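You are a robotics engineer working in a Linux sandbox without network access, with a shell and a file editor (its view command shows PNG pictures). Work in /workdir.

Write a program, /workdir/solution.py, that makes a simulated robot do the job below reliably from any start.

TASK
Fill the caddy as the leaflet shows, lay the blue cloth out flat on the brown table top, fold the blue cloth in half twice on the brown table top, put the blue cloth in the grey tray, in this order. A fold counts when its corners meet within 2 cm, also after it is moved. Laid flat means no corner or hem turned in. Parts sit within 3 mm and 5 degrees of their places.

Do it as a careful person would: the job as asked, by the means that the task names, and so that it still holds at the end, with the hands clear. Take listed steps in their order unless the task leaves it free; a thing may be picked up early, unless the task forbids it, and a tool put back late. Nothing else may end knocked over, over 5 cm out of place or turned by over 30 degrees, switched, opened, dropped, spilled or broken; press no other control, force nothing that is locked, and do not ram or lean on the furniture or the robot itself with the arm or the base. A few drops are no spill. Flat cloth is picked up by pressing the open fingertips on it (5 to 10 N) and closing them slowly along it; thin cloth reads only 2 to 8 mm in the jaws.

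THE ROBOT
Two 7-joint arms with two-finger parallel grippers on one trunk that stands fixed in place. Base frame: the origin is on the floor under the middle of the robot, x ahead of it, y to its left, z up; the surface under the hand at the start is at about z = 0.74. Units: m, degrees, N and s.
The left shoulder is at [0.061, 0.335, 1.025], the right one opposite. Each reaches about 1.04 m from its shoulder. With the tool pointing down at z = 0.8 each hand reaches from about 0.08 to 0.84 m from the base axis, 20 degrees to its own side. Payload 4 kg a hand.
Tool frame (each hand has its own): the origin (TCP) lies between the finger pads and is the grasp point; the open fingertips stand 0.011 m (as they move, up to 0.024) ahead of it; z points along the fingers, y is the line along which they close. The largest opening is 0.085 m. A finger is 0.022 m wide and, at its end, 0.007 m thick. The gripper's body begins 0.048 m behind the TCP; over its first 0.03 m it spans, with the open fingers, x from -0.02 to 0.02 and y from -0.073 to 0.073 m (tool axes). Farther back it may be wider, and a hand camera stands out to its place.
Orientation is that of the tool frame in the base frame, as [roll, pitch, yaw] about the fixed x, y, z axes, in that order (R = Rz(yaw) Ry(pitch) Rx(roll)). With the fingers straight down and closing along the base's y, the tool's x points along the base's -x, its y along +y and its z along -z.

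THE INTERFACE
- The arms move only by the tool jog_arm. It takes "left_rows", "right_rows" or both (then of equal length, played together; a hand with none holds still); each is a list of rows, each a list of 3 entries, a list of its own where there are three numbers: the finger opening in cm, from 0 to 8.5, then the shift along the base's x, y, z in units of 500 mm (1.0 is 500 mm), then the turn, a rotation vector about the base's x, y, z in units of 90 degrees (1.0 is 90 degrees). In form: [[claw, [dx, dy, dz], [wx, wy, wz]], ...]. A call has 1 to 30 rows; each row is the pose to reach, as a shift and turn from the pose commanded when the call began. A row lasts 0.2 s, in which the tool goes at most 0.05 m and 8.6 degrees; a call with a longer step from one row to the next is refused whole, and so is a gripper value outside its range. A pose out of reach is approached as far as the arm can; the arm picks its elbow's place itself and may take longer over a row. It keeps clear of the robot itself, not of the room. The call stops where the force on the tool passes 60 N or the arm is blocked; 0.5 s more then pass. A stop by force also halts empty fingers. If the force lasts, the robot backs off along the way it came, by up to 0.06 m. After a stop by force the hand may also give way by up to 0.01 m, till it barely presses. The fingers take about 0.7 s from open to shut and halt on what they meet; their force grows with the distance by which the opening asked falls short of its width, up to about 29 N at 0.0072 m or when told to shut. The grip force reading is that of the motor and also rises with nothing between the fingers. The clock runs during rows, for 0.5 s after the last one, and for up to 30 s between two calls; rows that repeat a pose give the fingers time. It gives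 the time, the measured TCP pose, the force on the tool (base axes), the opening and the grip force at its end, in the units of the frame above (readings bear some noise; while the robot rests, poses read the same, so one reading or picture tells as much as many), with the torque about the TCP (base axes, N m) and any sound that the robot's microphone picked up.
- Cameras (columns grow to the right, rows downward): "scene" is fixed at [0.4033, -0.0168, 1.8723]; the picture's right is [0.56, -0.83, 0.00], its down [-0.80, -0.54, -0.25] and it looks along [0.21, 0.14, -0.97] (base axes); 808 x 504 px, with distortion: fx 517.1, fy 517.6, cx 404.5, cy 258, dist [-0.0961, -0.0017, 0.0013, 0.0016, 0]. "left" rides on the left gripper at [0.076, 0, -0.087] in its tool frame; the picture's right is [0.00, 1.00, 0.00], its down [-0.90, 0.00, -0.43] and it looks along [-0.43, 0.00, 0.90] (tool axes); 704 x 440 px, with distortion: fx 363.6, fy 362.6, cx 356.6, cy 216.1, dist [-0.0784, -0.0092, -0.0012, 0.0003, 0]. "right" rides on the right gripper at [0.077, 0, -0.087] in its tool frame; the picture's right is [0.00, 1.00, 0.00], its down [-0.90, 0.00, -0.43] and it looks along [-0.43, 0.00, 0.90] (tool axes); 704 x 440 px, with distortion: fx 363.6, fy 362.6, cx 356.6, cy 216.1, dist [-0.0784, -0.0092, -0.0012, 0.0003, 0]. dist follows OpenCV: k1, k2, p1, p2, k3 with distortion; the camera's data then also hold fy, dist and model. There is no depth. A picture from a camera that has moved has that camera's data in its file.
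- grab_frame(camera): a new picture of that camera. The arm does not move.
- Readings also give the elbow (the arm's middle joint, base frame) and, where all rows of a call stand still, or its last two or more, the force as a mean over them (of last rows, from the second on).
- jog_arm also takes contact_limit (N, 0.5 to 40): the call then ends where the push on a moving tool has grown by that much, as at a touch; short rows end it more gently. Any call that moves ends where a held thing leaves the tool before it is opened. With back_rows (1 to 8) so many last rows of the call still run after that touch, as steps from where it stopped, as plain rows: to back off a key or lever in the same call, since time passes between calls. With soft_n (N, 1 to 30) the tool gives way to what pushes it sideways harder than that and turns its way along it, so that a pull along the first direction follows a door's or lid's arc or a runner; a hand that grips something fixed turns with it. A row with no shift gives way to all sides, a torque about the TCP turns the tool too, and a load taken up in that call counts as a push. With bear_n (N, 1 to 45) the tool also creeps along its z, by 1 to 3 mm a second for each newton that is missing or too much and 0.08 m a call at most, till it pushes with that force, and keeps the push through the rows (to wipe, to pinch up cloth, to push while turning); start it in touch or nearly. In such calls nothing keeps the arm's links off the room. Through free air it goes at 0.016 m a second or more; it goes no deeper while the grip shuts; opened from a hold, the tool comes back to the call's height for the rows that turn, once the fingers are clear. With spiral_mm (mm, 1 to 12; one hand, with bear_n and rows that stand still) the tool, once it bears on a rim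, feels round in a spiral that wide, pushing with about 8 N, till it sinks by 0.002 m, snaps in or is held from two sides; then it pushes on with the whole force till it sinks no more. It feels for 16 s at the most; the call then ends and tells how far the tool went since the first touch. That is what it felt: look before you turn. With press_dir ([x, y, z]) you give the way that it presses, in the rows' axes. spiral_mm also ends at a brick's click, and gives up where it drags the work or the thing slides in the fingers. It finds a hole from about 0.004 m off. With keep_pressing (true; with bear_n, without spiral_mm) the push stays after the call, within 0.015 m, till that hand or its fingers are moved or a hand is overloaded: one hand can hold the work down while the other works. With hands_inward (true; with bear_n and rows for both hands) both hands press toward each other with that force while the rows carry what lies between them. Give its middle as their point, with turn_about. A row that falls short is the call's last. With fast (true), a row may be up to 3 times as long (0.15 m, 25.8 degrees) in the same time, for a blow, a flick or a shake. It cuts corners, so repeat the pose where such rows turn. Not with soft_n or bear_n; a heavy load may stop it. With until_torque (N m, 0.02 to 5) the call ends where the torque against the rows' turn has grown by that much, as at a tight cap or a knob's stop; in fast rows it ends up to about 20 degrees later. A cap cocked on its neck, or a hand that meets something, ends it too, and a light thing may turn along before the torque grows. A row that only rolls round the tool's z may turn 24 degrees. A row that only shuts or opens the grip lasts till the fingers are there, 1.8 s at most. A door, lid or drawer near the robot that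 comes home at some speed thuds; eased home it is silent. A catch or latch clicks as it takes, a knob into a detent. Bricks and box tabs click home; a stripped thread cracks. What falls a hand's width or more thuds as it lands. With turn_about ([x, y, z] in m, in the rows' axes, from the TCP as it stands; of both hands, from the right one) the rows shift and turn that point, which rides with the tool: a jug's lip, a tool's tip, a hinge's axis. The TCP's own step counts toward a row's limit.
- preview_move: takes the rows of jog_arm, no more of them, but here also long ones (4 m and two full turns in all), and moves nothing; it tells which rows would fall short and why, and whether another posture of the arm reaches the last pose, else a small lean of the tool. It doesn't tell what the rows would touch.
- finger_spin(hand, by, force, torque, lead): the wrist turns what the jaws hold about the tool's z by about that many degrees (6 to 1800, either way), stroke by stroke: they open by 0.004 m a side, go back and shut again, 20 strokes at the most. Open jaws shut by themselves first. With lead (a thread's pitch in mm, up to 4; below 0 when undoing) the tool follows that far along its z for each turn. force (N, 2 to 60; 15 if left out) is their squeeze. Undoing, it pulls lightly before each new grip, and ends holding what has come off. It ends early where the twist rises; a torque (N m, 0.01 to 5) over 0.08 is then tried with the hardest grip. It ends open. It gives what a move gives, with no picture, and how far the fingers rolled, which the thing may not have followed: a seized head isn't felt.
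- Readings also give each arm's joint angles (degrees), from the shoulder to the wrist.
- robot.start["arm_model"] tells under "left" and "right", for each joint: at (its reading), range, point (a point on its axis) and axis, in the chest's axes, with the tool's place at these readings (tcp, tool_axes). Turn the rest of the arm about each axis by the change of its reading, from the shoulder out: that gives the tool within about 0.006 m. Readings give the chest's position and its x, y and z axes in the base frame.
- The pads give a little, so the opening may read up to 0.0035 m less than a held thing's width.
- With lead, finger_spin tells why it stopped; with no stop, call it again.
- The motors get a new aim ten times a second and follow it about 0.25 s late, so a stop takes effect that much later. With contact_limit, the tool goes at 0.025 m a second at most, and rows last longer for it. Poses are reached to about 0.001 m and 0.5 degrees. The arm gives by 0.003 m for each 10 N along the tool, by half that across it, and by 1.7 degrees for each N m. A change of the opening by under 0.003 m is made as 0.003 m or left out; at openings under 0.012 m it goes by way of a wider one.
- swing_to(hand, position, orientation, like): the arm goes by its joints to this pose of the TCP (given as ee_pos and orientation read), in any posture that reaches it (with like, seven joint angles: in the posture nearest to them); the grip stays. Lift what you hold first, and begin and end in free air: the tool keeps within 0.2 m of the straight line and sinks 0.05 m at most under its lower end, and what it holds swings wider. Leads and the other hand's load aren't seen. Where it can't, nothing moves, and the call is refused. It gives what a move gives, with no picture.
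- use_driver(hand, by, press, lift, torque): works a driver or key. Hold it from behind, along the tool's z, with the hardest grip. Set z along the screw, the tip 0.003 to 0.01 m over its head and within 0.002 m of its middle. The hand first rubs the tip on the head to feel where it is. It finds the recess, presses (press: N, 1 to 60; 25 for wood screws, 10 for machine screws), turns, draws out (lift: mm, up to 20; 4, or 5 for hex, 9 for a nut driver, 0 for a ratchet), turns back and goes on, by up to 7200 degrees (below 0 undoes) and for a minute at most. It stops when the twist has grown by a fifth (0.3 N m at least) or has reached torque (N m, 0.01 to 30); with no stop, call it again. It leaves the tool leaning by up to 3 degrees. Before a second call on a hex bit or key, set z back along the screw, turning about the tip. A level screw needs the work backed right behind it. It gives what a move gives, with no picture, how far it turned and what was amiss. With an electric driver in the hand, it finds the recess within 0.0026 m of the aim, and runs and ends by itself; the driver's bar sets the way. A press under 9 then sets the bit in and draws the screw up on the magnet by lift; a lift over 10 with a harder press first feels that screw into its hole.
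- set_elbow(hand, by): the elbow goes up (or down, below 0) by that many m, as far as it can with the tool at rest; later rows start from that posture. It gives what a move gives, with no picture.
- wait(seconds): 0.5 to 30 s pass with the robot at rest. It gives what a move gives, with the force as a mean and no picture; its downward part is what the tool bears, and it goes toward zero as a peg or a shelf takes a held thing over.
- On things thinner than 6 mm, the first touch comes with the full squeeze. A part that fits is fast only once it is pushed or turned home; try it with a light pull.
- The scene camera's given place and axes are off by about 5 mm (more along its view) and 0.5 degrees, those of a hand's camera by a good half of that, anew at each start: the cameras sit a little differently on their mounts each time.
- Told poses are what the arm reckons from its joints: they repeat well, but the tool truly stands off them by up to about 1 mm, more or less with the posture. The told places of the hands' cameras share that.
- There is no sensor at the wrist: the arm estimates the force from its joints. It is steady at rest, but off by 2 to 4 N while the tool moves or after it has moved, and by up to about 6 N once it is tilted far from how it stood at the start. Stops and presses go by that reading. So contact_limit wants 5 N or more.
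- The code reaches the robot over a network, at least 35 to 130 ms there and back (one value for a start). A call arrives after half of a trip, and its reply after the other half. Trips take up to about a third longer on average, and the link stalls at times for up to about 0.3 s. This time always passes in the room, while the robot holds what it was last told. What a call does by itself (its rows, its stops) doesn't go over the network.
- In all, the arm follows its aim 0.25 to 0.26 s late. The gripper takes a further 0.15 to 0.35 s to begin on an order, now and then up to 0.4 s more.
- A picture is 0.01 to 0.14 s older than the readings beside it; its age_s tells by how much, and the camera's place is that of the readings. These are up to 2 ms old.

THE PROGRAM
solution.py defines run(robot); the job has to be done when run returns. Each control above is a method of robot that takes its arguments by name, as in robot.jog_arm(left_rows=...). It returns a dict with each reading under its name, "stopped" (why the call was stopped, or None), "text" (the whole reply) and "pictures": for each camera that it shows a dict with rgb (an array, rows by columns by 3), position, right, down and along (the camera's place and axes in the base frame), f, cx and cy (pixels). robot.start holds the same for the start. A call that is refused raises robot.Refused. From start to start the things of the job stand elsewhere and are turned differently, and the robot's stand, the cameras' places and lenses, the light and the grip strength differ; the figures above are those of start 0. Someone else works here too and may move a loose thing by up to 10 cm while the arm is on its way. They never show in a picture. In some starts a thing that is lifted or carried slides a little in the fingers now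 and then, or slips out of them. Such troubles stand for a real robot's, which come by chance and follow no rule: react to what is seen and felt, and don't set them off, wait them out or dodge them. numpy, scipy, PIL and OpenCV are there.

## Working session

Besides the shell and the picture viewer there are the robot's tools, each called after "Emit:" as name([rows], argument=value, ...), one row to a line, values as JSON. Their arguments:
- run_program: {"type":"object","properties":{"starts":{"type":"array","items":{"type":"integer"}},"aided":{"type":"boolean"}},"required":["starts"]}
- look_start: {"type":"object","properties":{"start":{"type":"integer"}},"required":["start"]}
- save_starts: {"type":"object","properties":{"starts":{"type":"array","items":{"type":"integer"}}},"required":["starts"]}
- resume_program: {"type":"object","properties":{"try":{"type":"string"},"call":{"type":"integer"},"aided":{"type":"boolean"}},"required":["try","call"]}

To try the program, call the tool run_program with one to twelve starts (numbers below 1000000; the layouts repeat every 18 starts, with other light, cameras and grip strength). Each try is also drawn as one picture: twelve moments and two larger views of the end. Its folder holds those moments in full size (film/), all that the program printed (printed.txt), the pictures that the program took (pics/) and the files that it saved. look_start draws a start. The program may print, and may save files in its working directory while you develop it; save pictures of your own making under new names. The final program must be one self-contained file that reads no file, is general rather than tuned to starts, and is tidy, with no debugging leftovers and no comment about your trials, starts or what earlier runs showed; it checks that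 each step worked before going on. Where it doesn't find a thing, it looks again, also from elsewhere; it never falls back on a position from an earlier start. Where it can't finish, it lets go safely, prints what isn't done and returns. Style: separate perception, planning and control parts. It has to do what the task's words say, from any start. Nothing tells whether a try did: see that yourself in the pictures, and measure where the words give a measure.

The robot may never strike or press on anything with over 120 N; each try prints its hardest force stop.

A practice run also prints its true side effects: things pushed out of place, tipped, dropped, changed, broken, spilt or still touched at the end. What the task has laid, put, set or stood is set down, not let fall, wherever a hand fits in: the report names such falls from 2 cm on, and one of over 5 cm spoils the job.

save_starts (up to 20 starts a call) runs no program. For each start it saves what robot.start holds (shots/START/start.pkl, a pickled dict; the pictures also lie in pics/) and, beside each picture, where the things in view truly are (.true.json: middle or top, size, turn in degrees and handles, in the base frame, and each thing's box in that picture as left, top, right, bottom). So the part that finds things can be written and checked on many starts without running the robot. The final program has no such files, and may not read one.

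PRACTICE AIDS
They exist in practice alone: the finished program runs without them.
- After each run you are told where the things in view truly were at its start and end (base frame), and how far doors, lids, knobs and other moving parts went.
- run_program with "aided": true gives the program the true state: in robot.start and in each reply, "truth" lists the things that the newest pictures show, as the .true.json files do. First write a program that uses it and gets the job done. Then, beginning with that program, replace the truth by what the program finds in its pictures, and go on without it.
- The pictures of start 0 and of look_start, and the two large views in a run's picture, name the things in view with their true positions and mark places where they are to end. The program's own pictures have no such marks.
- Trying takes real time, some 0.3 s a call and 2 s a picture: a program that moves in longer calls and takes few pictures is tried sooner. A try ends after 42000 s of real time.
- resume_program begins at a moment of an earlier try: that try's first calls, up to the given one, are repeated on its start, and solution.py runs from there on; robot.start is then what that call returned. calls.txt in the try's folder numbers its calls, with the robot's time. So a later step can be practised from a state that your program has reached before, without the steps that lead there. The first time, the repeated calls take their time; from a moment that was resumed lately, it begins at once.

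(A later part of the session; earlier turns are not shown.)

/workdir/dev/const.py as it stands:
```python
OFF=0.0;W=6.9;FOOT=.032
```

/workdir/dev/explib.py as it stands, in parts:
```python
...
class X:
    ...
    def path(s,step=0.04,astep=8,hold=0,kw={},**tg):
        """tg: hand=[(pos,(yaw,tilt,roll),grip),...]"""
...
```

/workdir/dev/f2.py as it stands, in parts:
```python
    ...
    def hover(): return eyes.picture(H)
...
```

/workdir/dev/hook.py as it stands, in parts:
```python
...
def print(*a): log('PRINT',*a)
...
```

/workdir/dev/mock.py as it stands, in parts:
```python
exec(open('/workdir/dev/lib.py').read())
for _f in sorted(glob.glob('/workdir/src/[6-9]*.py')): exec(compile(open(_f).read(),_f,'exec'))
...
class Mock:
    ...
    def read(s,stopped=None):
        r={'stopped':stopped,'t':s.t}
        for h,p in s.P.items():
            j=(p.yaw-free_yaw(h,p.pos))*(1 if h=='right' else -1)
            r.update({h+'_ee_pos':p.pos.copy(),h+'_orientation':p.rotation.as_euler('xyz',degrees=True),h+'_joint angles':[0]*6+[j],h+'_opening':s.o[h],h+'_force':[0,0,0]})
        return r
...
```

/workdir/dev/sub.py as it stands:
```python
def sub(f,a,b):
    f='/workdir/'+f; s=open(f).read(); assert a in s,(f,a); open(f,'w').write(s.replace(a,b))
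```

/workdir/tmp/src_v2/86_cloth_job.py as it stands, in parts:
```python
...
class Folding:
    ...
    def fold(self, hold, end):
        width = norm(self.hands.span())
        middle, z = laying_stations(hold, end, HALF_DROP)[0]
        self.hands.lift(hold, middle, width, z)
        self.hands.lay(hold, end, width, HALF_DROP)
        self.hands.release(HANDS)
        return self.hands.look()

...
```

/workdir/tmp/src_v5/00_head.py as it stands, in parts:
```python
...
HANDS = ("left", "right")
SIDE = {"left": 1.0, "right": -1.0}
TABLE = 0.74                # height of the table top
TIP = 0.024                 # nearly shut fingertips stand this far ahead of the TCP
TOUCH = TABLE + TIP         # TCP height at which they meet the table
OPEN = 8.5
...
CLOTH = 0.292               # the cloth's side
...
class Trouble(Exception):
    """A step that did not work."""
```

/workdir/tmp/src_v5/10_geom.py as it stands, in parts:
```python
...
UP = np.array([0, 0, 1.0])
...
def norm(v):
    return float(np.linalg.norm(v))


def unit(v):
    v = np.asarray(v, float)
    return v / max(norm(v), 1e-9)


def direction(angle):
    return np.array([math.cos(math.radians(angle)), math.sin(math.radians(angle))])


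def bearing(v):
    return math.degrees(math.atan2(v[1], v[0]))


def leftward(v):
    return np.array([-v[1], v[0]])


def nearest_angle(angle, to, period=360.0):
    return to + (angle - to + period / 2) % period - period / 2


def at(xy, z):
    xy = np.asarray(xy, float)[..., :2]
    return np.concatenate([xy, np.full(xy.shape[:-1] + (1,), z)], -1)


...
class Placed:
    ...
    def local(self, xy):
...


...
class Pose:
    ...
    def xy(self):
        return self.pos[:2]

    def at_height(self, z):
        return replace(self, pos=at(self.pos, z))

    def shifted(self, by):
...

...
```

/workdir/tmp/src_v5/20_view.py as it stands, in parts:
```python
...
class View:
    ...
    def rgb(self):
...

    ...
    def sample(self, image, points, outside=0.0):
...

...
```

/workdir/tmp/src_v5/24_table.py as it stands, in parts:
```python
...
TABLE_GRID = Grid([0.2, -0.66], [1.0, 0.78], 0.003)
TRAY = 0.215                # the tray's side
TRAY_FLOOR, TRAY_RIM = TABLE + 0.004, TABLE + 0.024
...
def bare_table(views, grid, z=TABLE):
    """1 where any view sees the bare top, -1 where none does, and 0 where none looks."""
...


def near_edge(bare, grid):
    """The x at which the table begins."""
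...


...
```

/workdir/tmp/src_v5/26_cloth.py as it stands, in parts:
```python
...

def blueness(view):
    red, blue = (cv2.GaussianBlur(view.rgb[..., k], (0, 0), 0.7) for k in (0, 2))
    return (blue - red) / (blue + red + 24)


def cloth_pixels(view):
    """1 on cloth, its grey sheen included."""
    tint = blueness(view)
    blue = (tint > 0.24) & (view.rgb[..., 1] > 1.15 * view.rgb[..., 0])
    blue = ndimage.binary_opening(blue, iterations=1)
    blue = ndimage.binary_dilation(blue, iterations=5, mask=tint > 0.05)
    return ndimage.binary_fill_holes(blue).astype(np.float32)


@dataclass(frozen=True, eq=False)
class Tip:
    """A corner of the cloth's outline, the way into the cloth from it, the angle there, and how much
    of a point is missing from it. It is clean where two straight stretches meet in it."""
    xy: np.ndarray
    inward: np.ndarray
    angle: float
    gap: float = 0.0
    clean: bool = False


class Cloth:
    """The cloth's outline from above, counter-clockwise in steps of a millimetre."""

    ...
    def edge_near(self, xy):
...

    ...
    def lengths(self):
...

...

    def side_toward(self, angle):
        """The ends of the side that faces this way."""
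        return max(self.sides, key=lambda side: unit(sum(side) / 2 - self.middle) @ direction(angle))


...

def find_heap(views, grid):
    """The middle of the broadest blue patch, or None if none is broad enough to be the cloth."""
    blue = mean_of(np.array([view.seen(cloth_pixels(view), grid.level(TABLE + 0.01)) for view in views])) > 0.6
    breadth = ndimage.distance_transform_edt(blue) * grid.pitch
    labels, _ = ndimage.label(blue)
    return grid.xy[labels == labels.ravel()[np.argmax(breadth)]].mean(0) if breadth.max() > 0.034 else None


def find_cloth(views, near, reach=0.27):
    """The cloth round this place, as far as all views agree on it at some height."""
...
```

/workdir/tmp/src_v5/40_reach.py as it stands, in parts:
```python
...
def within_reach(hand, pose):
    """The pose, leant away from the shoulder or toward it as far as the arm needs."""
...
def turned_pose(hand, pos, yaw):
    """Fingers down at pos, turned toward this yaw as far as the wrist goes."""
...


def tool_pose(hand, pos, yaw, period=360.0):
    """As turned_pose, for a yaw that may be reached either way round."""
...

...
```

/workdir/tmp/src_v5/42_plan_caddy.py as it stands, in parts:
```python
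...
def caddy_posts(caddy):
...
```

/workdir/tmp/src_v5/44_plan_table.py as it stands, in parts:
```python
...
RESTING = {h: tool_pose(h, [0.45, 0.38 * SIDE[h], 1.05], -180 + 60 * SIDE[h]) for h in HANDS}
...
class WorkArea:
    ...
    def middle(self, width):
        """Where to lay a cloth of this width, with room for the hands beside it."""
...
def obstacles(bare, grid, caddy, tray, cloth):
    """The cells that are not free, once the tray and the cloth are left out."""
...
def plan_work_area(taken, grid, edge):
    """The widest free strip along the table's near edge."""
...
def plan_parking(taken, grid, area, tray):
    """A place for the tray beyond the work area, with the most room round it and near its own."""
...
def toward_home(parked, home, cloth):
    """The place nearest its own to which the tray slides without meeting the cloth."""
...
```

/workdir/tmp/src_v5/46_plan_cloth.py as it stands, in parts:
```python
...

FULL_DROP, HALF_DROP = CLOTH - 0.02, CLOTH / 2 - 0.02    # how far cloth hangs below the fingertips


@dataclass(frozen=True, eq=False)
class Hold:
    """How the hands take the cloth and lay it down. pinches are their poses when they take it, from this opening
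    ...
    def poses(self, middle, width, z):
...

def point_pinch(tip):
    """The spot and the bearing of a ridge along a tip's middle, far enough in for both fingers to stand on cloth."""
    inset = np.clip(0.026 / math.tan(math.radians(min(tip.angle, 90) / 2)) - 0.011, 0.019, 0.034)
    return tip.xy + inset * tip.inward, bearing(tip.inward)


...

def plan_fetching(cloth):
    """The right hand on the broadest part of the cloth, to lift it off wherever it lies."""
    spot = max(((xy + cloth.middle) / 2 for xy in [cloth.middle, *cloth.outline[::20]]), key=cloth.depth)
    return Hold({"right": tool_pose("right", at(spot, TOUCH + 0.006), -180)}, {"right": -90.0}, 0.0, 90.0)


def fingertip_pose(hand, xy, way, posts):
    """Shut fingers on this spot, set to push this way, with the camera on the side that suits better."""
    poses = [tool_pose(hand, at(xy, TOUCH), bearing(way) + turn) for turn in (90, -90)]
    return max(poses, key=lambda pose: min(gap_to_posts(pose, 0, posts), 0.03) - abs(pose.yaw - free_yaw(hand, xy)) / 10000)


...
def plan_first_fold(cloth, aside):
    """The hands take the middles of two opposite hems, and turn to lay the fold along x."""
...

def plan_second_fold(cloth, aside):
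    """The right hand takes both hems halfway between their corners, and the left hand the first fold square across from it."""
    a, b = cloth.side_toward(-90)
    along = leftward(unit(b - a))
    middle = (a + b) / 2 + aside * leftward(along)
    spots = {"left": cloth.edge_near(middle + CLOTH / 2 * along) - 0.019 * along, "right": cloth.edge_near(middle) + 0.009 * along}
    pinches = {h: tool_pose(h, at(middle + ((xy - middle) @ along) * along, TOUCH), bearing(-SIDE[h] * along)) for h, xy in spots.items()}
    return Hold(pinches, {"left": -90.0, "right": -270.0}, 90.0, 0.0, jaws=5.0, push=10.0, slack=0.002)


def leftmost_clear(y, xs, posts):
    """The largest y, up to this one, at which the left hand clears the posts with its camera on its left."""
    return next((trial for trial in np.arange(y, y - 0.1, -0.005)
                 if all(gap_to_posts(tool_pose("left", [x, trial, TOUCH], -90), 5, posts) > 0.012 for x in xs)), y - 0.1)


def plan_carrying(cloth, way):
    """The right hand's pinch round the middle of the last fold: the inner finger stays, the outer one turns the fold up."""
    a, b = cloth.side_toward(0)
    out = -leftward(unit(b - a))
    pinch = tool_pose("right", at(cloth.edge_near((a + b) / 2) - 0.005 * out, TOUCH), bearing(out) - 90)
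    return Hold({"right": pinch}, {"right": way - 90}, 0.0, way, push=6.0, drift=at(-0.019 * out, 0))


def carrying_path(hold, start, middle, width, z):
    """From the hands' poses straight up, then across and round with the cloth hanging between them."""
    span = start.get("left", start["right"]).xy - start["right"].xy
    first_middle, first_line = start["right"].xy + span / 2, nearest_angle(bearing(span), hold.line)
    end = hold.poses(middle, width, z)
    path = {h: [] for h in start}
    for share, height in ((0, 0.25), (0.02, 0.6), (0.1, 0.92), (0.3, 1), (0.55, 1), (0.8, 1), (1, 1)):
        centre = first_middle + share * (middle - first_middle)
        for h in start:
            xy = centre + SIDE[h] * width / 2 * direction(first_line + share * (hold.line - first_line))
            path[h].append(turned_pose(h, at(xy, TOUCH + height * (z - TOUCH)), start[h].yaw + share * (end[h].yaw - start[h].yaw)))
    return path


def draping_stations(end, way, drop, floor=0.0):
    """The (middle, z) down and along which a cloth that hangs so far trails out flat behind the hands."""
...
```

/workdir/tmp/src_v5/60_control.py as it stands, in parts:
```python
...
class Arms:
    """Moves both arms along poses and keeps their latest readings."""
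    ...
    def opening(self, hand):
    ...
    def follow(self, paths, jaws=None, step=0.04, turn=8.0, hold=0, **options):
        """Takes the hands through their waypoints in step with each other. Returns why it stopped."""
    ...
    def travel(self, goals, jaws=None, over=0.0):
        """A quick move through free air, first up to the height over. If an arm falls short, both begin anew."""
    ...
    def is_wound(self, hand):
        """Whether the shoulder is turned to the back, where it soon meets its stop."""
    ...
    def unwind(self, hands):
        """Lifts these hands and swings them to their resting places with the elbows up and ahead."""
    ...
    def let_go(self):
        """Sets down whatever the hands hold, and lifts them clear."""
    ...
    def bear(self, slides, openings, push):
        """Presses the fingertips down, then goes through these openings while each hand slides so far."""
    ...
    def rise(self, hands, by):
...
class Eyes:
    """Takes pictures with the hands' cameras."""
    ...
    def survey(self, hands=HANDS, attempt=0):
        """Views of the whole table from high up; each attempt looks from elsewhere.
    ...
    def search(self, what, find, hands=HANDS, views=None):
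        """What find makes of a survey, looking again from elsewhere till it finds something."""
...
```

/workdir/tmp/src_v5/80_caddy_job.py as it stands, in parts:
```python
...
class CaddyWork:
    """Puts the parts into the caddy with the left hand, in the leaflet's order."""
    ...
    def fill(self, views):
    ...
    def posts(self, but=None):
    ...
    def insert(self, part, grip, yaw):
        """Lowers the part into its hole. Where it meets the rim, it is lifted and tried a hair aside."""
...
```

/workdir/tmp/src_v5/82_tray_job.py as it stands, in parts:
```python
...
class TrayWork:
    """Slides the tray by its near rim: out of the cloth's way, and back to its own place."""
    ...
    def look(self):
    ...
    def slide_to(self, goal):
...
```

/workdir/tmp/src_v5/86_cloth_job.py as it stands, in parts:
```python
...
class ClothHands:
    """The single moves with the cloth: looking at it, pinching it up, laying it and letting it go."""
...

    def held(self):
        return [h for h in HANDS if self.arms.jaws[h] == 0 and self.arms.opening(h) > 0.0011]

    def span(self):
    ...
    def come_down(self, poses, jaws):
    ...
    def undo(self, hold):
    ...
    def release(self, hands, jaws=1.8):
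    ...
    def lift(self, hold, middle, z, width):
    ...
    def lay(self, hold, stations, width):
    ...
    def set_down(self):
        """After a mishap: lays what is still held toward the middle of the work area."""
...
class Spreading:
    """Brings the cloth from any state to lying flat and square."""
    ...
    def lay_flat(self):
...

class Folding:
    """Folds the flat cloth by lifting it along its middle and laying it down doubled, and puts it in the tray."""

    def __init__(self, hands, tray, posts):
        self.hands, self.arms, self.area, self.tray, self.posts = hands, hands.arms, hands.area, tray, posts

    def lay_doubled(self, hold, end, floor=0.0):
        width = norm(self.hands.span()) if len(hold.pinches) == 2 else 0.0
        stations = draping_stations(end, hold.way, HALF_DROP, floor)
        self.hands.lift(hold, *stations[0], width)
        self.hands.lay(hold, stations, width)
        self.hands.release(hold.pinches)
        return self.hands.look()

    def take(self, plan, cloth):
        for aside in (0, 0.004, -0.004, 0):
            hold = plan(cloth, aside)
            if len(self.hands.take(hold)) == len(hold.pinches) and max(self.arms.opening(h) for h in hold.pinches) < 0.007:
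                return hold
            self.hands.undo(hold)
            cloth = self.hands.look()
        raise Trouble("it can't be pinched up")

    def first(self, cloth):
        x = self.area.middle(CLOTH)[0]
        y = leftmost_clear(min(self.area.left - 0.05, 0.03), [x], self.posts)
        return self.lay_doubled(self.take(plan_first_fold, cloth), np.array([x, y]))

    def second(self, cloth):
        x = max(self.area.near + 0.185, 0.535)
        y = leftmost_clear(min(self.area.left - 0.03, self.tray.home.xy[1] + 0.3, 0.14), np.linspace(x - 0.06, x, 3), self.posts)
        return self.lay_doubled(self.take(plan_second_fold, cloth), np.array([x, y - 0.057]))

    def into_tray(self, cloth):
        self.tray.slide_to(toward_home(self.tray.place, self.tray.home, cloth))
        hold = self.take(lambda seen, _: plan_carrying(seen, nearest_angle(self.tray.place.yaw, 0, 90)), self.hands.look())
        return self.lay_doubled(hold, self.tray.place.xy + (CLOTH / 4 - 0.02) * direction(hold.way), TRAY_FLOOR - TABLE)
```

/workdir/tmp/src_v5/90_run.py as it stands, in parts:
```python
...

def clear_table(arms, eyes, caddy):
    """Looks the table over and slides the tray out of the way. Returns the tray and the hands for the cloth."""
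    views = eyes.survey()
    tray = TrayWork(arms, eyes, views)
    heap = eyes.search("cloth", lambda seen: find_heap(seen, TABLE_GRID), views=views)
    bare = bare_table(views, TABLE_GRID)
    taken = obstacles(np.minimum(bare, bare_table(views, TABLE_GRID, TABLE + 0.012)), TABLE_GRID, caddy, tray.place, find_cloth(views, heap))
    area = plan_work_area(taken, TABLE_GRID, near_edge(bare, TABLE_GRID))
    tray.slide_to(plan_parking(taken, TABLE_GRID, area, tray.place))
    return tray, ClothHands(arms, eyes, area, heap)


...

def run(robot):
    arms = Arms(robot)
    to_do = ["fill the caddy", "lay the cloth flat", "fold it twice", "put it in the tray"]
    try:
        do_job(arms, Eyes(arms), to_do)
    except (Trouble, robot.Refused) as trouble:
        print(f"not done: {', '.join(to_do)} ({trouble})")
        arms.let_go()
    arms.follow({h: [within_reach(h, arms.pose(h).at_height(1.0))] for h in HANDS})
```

```bash
cd /workdir && python3 - <<'E'
import sys,re; sys.path.insert(0,'/workdir/dev')
from sub import sub
f='src/26_cloth.py'
sub(f,'''def blueness(view):
    red, blue = (cv2.GaussianBlur(view.rgb[..., k], (0, 0), 0.7) for k in (0, 2))
    return (blue - red) / (blue + red + 24)


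def cloth_pixels(view):
    """1 on cloth, its grey sheen included."""
    tint = blueness(view)
    blue = (tint > 0.24) & (view.rgb[..., 1] > 1.15 * view.rgb[..., 0])
    blue = ndimage.binary_opening(blue, iterations=1)
    blue = ndimage.binary_dilation(blue, iterations=5, mask=tint > 0.05)
''','''def cloth_pixels(view, sheen=5):
    """1 on cloth: on what is blue, and on the grey sheen within so many pixels of it."""
    red, blue = (cv2.GaussianBlur(view.rgb[..., k], (0, 0), 0.7) for k in (0, 2))
    tint = (blue - red) / (blue + red + 24)
    blue = (tint > 0.24) & (view.rgb[..., 1] > 1.15 * view.rgb[..., 0])
    blue = ndimage.binary_opening(blue, iterations=1)
    blue = ndimage.binary_dilation(blue, iterations=sheen, mask=tint > 0.05)
''')
sub(f,'''    def side_toward(self, angle):''','''    def corner_toward(self, angle):
        return max(self.corners, key=lambda corner: corner.xy @ direction(angle))

    def side_toward(self, angle):''')
sub(f,'''def find_heap(views, grid):''','''def lies_folded(cloth, folds):
    """Whether the outline is that of the square halved once or twice."""
    return abs(cloth.share * 2 ** folds - 1.04) < 0.11 * folds and abs(cloth.lengths.min() - CLOTH / 2) < 0.025


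def edge_beyond(view, spot, way, z):
    """How far the cloth reaches past this spot in this direction, as a close picture shows it."""
    steps, pitch = np.linspace(-0.016, 0.016, 129, retstep=True)
    lines = spot + steps[:, None] * way + np.linspace(-0.009, 0.009, 7)[:, None, None] * leftward(way)
    return steps[0] + pitch * float(np.median(view.sample(cloth_pixels(view, sheen=1), at(lines, z)).sum(1)))


def sharpened(view, corner, z):
    """Where the two edges of this corner meet, as a close picture shows them."""
    ways = [-direction(bearing(corner.inward) + turn) for turn in (45, -45)]
    return corner.xy + sum(way * edge_beyond(view, corner.xy - 0.017 * other, way, z) for way, other in (ways, ways[::-1]))


def find_heap(views, grid):''')

f='src/46_plan_cloth.py'
s=open(f).read()
a=s.index('def plan_fetching'); b=s.index('def fingertip_pose'); s=s[:a]+s[b:]
a=s.index('def plan_second_fold'); b=s.index('def leftmost_clear')
s=s[:a]+'''def plan_second_fold(cloth, jaws):
    """Each hand takes the middle of a long side: the left one the first fold, the right one both hems."""
    middles = {h: cloth.edge_near(sum(cloth.side_toward(90 * SIDE[h])) / 2) for h in HANDS}
    along = unit(middles["left"] - middles["right"])
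    pinches = {h: tool_pose(h, at(middles[h] - SIDE[h] * inset * along, TOUCH), bearing(-SIDE[h] * along))
               for h, inset in zip(HANDS, (0.019, 0.009))}
    return Hold(pinches, {"left": -90.0, "right": -270.0}, 90.0, 0.0, jaws=jaws, push=10.0, slack=0.002)


'''+s[b:]
a=s.index('def plan_carrying'); b=s.index('def carrying_path')
s=s[:a]+'''def plan_first_end(area, posts):
    """Where the first fold is to lie."""
    x = area.middle(CLOTH)[0]
    return np.array([x, leftmost_clear(min(area.left - 0.05, 0.03), [x], posts)])


def plan_table_bed(area, tray_home, posts):
    x = max(area.near + 0.185, 0.535)
    y = leftmost_clear(min(area.left - 0.03, tray_home.xy[1] + 0.3, 0.14), np.linspace(x - 0.06, x, 3), posts)
    return Bed(np.array([x - TO_LIP, y - 0.057]))


def plan_tray_bed(tray):
    return Bed(tray.xy, nearest_angle(tray.yaw, 0, 90), TRAY_FLOOR - TABLE)


def plan_carrying(cloth, bed, goal, bite, lean):
    """The right hand's pinch round the middle of the last fold. The inner finger stays, bite inside the fold;
    the outer one, which lean brings lower, turns the fold up against it."""
    a, b = cloth.side_toward(bed.way)
    out, jaws = -leftward(unit(b - a)), bite + 0.014
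    spot = cloth.edge_near((a + b) / 2) + (jaws / 2 - bite + TIP * math.sin(math.radians(lean))) * out
    upright = tool_pose("right", at(spot, TOUCH + bed.floor), bearing(out) - 90)
    pinch = replace(upright, lean=tuple(upright.lean - lean * out))
    return Hold({"right": pinch}, {"right": goal.way - 90}, 0.0, goal.way, jaws=100 * jaws, push=6.0, drift=at(-jaws / 2 * out, 0))


'''+s[b:]
s=s.replace('''FULL_DROP, HALF_DROP = CLOTH - 0.02, CLOTH / 2 - 0.02    # how far cloth hangs below the fingertips
''','''FULL_DROP, HALF_DROP = CLOTH - 0.02, CLOTH / 2 - 0.02    # how far cloth hangs below the fingertips
TO_LIP = CLOTH / 4 - 0.02                                # from the twice folded cloth's middle to the fingers that lay it
LAYER = 0.0007                                           # one layer's thickness under the fingertips
''')
s=s.replace('''def point_pinch(tip):''','''@dataclass(frozen=True, eq=False)
class Bed:
    """Where the twice folded cloth lies: its middle, the way to its last fold, and its height above the table."""
    xy: np.ndarray
    way: float = 0.0
    floor: float = 0.0

    @property
    def end(self):
        return self.xy + TO_LIP * direction(self.way)


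def point_pinch(tip):''')
open(f,'w').write(s)

f='src/86_cloth_job.py'
s=open(f).read()
s=s.replace('''    def held(self):''','''    def hover(self, poses, jaws):
        """Close pictures from just above these poses."""
        self.arms.travel(RESTING | {h: turned_pose(h, at(p.xy, 0.83), p.yaw) for h, p in poses.items()}, jaws, over=0.89)
        return {h: self.eyes.look(h) for h in poses}

    def feel(self, poses):
        """The heights at which the right hand's shut fingertips come to rest in these poses."""
        self.come_down({"right": poses[0].shifted(0.012 * UP)}, 0.0)
        heights = []
        for pose in poses:
            self.arms.follow({"right": [pose.shifted(z * UP) for z in (0.016, 0.006)]}, step=0.02)
            self.arms.bear({"right": np.zeros(3)}, np.zeros(4), 12.0)
            heights.append(self.arms.pose("right").pos[2])
            self.arms.rise(["right"], 0.014)
        return heights

    def held(self):''')
a=s.index('class Folding:')
s=s[:a]+'''class Folding:
    """Folds the flat cloth by lifting it along its middle and laying it down doubled, and puts it in the tray."""

    BITES = ((0.024, 0), (0.024, 5), (0.036, 5), (0.036, 0))

    def __init__(self, hands, tray, posts):
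        self.hands, self.arms, self.tray, self.posts = hands, hands.arms, tray, posts
        self.bed = plan_table_bed(hands.area, tray.home, posts)

    def fold_twice(self, cloth):
        holds = (plan_first_fold(self.hands.look() if aside else cloth, aside) for aside in (0, 0.004, -0.004))
        cloth = self.lay_doubled(self.take(holds), plan_first_end(self.hands.area, self.posts))
        if not lies_folded(cloth, 1):
            raise Trouble("the first fold is uneven")
        holds = (self.centred(plan_second_fold(self.hands.look() if again else cloth, 5.05 + 0.5 * again)) for again in (0, 1))
        return self.evened(self.lay_doubled(self.take(holds, 0.00255), self.bed.end))

    def into_tray(self, cloth):
        self.tray.slide_to(toward_home(self.tray.place, self.tray.home, cloth))
        self.evened(self.carry(self.hands.look(), plan_tray_bed(self.tray.place)))
        self.tray.slide_to(self.tray.home)
        self.hands.whereabouts = self.tray.place.xy
        cloth = self.hands.look()
        if not lies_folded(cloth, 2) or np.abs(self.tray.place.local(cloth.outline)).max() > TRAY / 2:
            raise Trouble("it doesn't lie folded inside the tray")

    def take(self, holds, least=0.0):
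        """The first of these holds with which each hand has a tight ridge, the right one at least this thick."""
        for hold in holds:
            got = self.hands.take(hold)
            if len(got) == len(hold.pinches) and self.arms.opening("right") > least and max(map(self.arms.opening, got)) < 0.006:
                return hold
            self.hands.undo(hold)
        raise Trouble("its layers can't be pinched up together")

    def centred(self, hold):
        """The hold with each hand halfway between the ends of the strip, as its own camera sees them."""
        across = unit(hold.pinches["left"].xy - hold.pinches["right"].xy)
        pinches = dict(hold.pinches)
        for way in (leftward(across), -leftward(across)):
            ends = {h: pinch.shifted(CLOTH / 2 * way) for h, pinch in hold.pinches.items()}
            for h, view in self.hands.hover(ends, hold.jaws).items():
                beyond = edge_beyond(view, ends[h].xy - SIDE[h] * 0.006 * across, way, TABLE + 0.003)
                pinches[h] = pinches[h].shifted(beyond / 2 * way)
        return replace(hold, pinches=pinches)

    def lay_doubled(self, hold, end, floor=0.0):
        width = norm(self.hands.span()) if len(hold.pinches) == 2 else 0.0
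        stations = draping_stations(end, hold.way, HALF_DROP, floor)
        self.hands.lift(hold, *stations[0], width)
        self.hands.lay(hold, stations, width)
        self.hands.release(hold.pinches)
        return self.hands.look()

    def carry(self, cloth, goal):
        """Lifts the twice folded cloth by its last fold and lays it on the goal."""
        holds = (plan_carrying(self.hands.look() if again else cloth, self.bed, goal, *bite) for again, bite in enumerate(self.BITES))
        hold, self.bed = self.take(holds, 0.0022), goal
        return self.lay_doubled(hold, goal.end, goal.floor)

    def evened(self, cloth):
        """The twice folded cloth once its corners meet. Hanging it anew lets out a pleat that shortens a layer."""
        for last_try in (False, False, True):
            if not lies_folded(cloth, 2):
                break
            if self.corners_meet(cloth):
                return cloth
            if not last_try:
                cloth = self.carry(cloth, self.bed)
        raise Trouble("its corners don't meet")

    def corners_meet(self, cloth):
        """Whether all four layers reach the open corner, so that it feels as thick as the cloth farther in."""
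        corner = cloth.corner_toward(self.bed.way - 135)
        pose = fingertip_pose("right", corner.xy, corner.inward, self.posts)
        tip = sharpened(self.hands.hover({"right": pose}, OPEN)["right"], corner, TABLE + self.bed.floor + 0.002)
        outer, inner = self.hands.feel([replace(pose, pos=at(tip + inset * corner.inward, TOUCH + self.bed.floor)) for inset in (0.01, 0.042)])
        return inner - outer < LAYER / 2
'''
open(f,'w').write(s)

f='src/82_tray_job.py'
f='src/90_run.py'
s=open(f).read()
a=s.index('def clear_table'); b=s.index('def run(robot)')
s=s[:a]+'''STEPS = ("fill the caddy", "lay the cloth flat", "fold it twice", "put it in the tray")


class Job:
    """Works through the steps, and counts each once it is seen to be done."""

    ATTEMPTS = 5

    def __init__(self, arms):
        self.arms, self.eyes, self.done = arms, Eyes(arms), 0

    def do(self):
        caddy = CaddyWork(self.arms, self.eyes)
        self.arms.unwind([h for h in HANDS if self.arms.is_wound(h)])
        views = self.eyes.survey()
        self.arms.travel({"right": RESTING["right"]})
        caddy.fill(views)
        self.done = 1
        tray, parking, hands = self.survey_table(caddy.caddy)
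        for attempt in range(1, self.ATTEMPTS + 1):
            try:
                tray.slide_to(parking)
                return self.do_cloth(hands, tray, caddy.posts() + caddy_posts(caddy.caddy))
            except Trouble as trouble:
                hands.set_down()
                if attempt == self.ATTEMPTS:
                    raise
                print(f"cloth: {trouble}; spreading it anew")

    def survey_table(self, caddy):
        """The tray, a place for it out of the cloth's way, and the hands for the cloth."""
        views = self.eyes.survey()
        tray = TrayWork(self.arms, self.eyes, views)
        heap = self.eyes.search("cloth", lambda seen: find_heap(seen, TABLE_GRID), views=views)
        bare = bare_table(views, TABLE_GRID)
        clear = np.minimum(bare, bare_table(views, TABLE_GRID, TABLE + 0.012))
        taken = obstacles(clear, TABLE_GRID, caddy, tray.place, find_cloth(views, heap))
        area = plan_work_area(taken, TABLE_GRID, near_edge(bare, TABLE_GRID))
        return tray, plan_parking(taken, TABLE_GRID, area, tray.place), ClothHands(self.arms, self.eyes, area, heap)

    def do_cloth(self, hands, tray, posts):
        self.done = 1
        cloth = Spreading(hands, posts).lay_flat()
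        self.done = 2
        folding = Folding(hands, tray, posts)
        cloth = folding.fold_twice(cloth)
        self.done = 3
        folding.into_tray(cloth)
        self.done = 4


def run(robot):
    arms = Arms(robot)
    job = Job(arms)
    try:
        job.do()
    except (Trouble, robot.Refused) as trouble:
        print(f"not done: {', '.join(STEPS[job.done:])} ({trouble})")
        arms.let_go()
    arms.follow({h: [within_reach(h, arms.pose(h).at_height(1.0))] for h in HANDS})
'''
open(f,'w').write(s)
E
cat dev/mock.py | head -70; cat dev/names.py
```

```text
exec(open('/workdir/dev/lib.py').read())
for _f in sorted(glob.glob('/workdir/src/[6-9]*.py')): exec(compile(open(_f).read(),_f,'exec'))
MOST=globals().get('MOST',8)
class Mock:
    class Refused(Exception): pass
    def __init__(s):
        s.P={h:RESTING[h] for h in HANDS}; s.o={h:.085 for h in HANDS}; s.t=0; s.start=s.read(); s.lean=0
    def read(s,stopped=None):
        r={'stopped':stopped,'t':s.t}
        for h,p in s.P.items():
            j=(p.yaw-free_yaw(h,p.pos))*(1 if h=='right' else -1)
            r.update({h+'_ee_pos':p.pos.copy(),h+'_orientation':p.rotation.as_euler('xyz',degrees=True),h+'_joint angles':[0]*6+[j],h+'_opening':s.o[h],h+'_force':[0,0,0]})
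        return r
    def jog_arm(s,left_rows=None,right_rows=None,fast=False,contact_limit=None,**k):
        R={h:r for h,r in(('left',left_rows),('right',right_rows)) if r}; base=dict(s.P); n=len(list(R.values())[0]); assert n<=30 and all(len(r)==n for r in R.values())
        for i in range(n):
            for h,r in R.items():
                c,d,w=r[i]; assert 0<=c<=8.5; b=base[h]; q=pose_of(b.pos+np.array(d)*.5,Rotation.from_rotvec(np.array(w)*90,degrees=True)*b.rotation,s.P[h].yaw); f=3 if fast else 1
                assert norm(q.pos-s.P[h].pos)<=.05*f and (q.rotation*s.P[h].rotation.inv()).magnitude()<=math.radians(8.6*f),(h,i,q,s.P[h])
                s.P[h]=q; s.o[h]=max(c/100,.002); s.lean=max(s.lean,norm(q.lean))
                if abs(q.yaw-free_yaw(h,q.pos))>153: print('   yaw limit',h,q.pos,q.yaw)
            s.t+=.2
            if gap_between_hands(*s.P.values())<0.004: print('   hands near',s.P)
            if contact_limit==5 and norm(s.P['left'].xy-s.P['right'].xy)>getattr(s,'taut',.27): s.t+=.5; return s.read('force')
        s.t+=.5; return s.read()
def stored(a):
    b=a.replace('l_','r_'); n=int(a.split('/p')[-1][:3]); b=b.replace(f'/p{n:03d}',f'/p{n+1:03d}'); (va,T,_),(vb,T,_)=vw(a),vw(b); return find_cloth([va,vb],T['blue cloth']['centre'][:2])
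# poor man's pyflakes: undefined globals and attributes that no class defines
import sys,ast,builtins,symtable
src=open(sys.argv[1]).read(); t=symtable.symtable(src,'s','exec'); G={s.get_name() for s in t.get_symbols() if s.is_assigned() or s.is_imported() or s.is_namespace()}|set(dir(builtins))|{'SPY'}
def walk(t):
    for s in t.get_symbols():
        if s.is_global() and s.is_referenced() and s.get_name() not in G: print('undefined',s.get_name(),'in',t.get_name())
    for c in t.get_children(): walk(c)
walk(t)
tree=ast.parse(src); A=set()
for n in ast.walk(tree):
    if isinstance(n,ast.Attribute) and isinstance(n.ctx,ast.Store): A.add(n.attr)
    if isinstance(n,ast.FunctionDef): A.add(n.name)
    if isinstance(n,ast.ClassDef):
        for b in n.body:
            if isinstance(b,ast.AnnAssign): A.add(b.target.id)
            if isinstance(b,ast.Assign): A|={x.id for y in b.targets for x in ast.walk(y) if isinstance(x,ast.Name)}
for n in ast.walk(tree):
    if isinstance(n,ast.Attribute) and n.attr not in A and ast.unparse(n.value) in('self','self.arms','self.eyes','arms','eyes','hold','part','grip','view','cloth','self.area','area'): print('no attribute',ast.unparse(n),n.lineno)
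```

```bash
cd /workdir && ls && wc -l src/*.py && ls dev && cat dev/mk.sh dev/v.sh dev/last.sh && python3 dev/names.py
```

```text
__pycache__
dev
pics
runs
shots
solution.py
src
start0
tmp
   36 src/00_head.py
   95 src/10_geom.py
  237 src/20_view.py
  215 src/22_parts.py
   45 src/24_table.py
  159 src/26_cloth.py
   90 src/40_reach.py
   78 src/42_plan_caddy.py
   75 src/44_plan_table.py
  203 src/46_plan_cloth.py
  168 src/60_control.py
  171 src/80_caddy_job.py
   39 src/82_tray_job.py
  261 src/86_cloth_job.py
   62 src/90_run.py
 1934 total
const.py
e1.py
e10.py
e11.py
e12.py
e13.py
e2.py
e3.py
e4.py
e5.py
e6.py
e7.py
e8.py
e9.py
ex.sh
explib.py
f1.py
f2.py
f3.py
f4.py
g1.py
g2.py
g3.py
g4.py
g5.py
g6.py
g7.py
h0.py
h1.py
hook.py
i1.py
i2.py
i5.py
i6.py
i7.py
j1.py
j2.py
j3.py
j4.py
j5.py
last.sh
lib.py
m.py
mk.sh
mock.py
mont.py
names.py
o.py
passes.py
r0.py
show.py
sub.py
sum.py
t10.py
t11.py
t12.py
t13.py
t14.py
t15.py
t16.py
t17.py
t18.py
t19.py
t20.py
t21.py
t22.py
t23.py
t24.py
t25.py
t26.py
t27.py
t28.py
t29.py
t3.py
t30.py
t31.py
t32.py
t33.py
t34.py
t35.py
t36.py
t4.py
t5.py
t6.py
t7.py
t8.py
t9.py
t_cal.py
t_cal2.py
tail.py
v.sh
vis.py
x2.py
xl.py
zc.py
#!/bin/sh
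# mk.sh NAME... : dev build
cd /workdir; F=""; for n in "$@"; do F="$F dev/$n.py"; done
cat src/*.py dev/hook.py dev/xl.py $F dev/tail.py > solution.py; python3 dev/names.py solution.py
#!/bin/sh
# v.sh 'python constants' names...
cd /workdir; echo "$1" > dev/const.py; shift; sh dev/mk.sh h0 r0 i7 const "$@"
#!/bin/sh
cd /workdir; for d in $(ls -d runs/* | tail -$1); do echo $d; grep -v "^mount" $d/log.txt | tail -n +2 | sed 's/ d\[.*sw\[[0-9,]*\]//; s/ t[0-9]* rt[0-9]*//; s/ l:\[[-0-9,]*\]/ l/' | cut -c1-200; done; dateTraceback (most recent call last):
  File "/workdir/dev/names.py", line 3, in <module>
    src=open(sys.argv[1]).read(); t=symtable.symtable(src,'s','exec'); G={s.get_name() for s in t.get_symbols() if s.is_assigned() or s.is_imported() or s.is_namespace()}|set(dir(builtins))|{'SPY'}
             ~~~~~~~~^^^
IndexError: list index out of range
```

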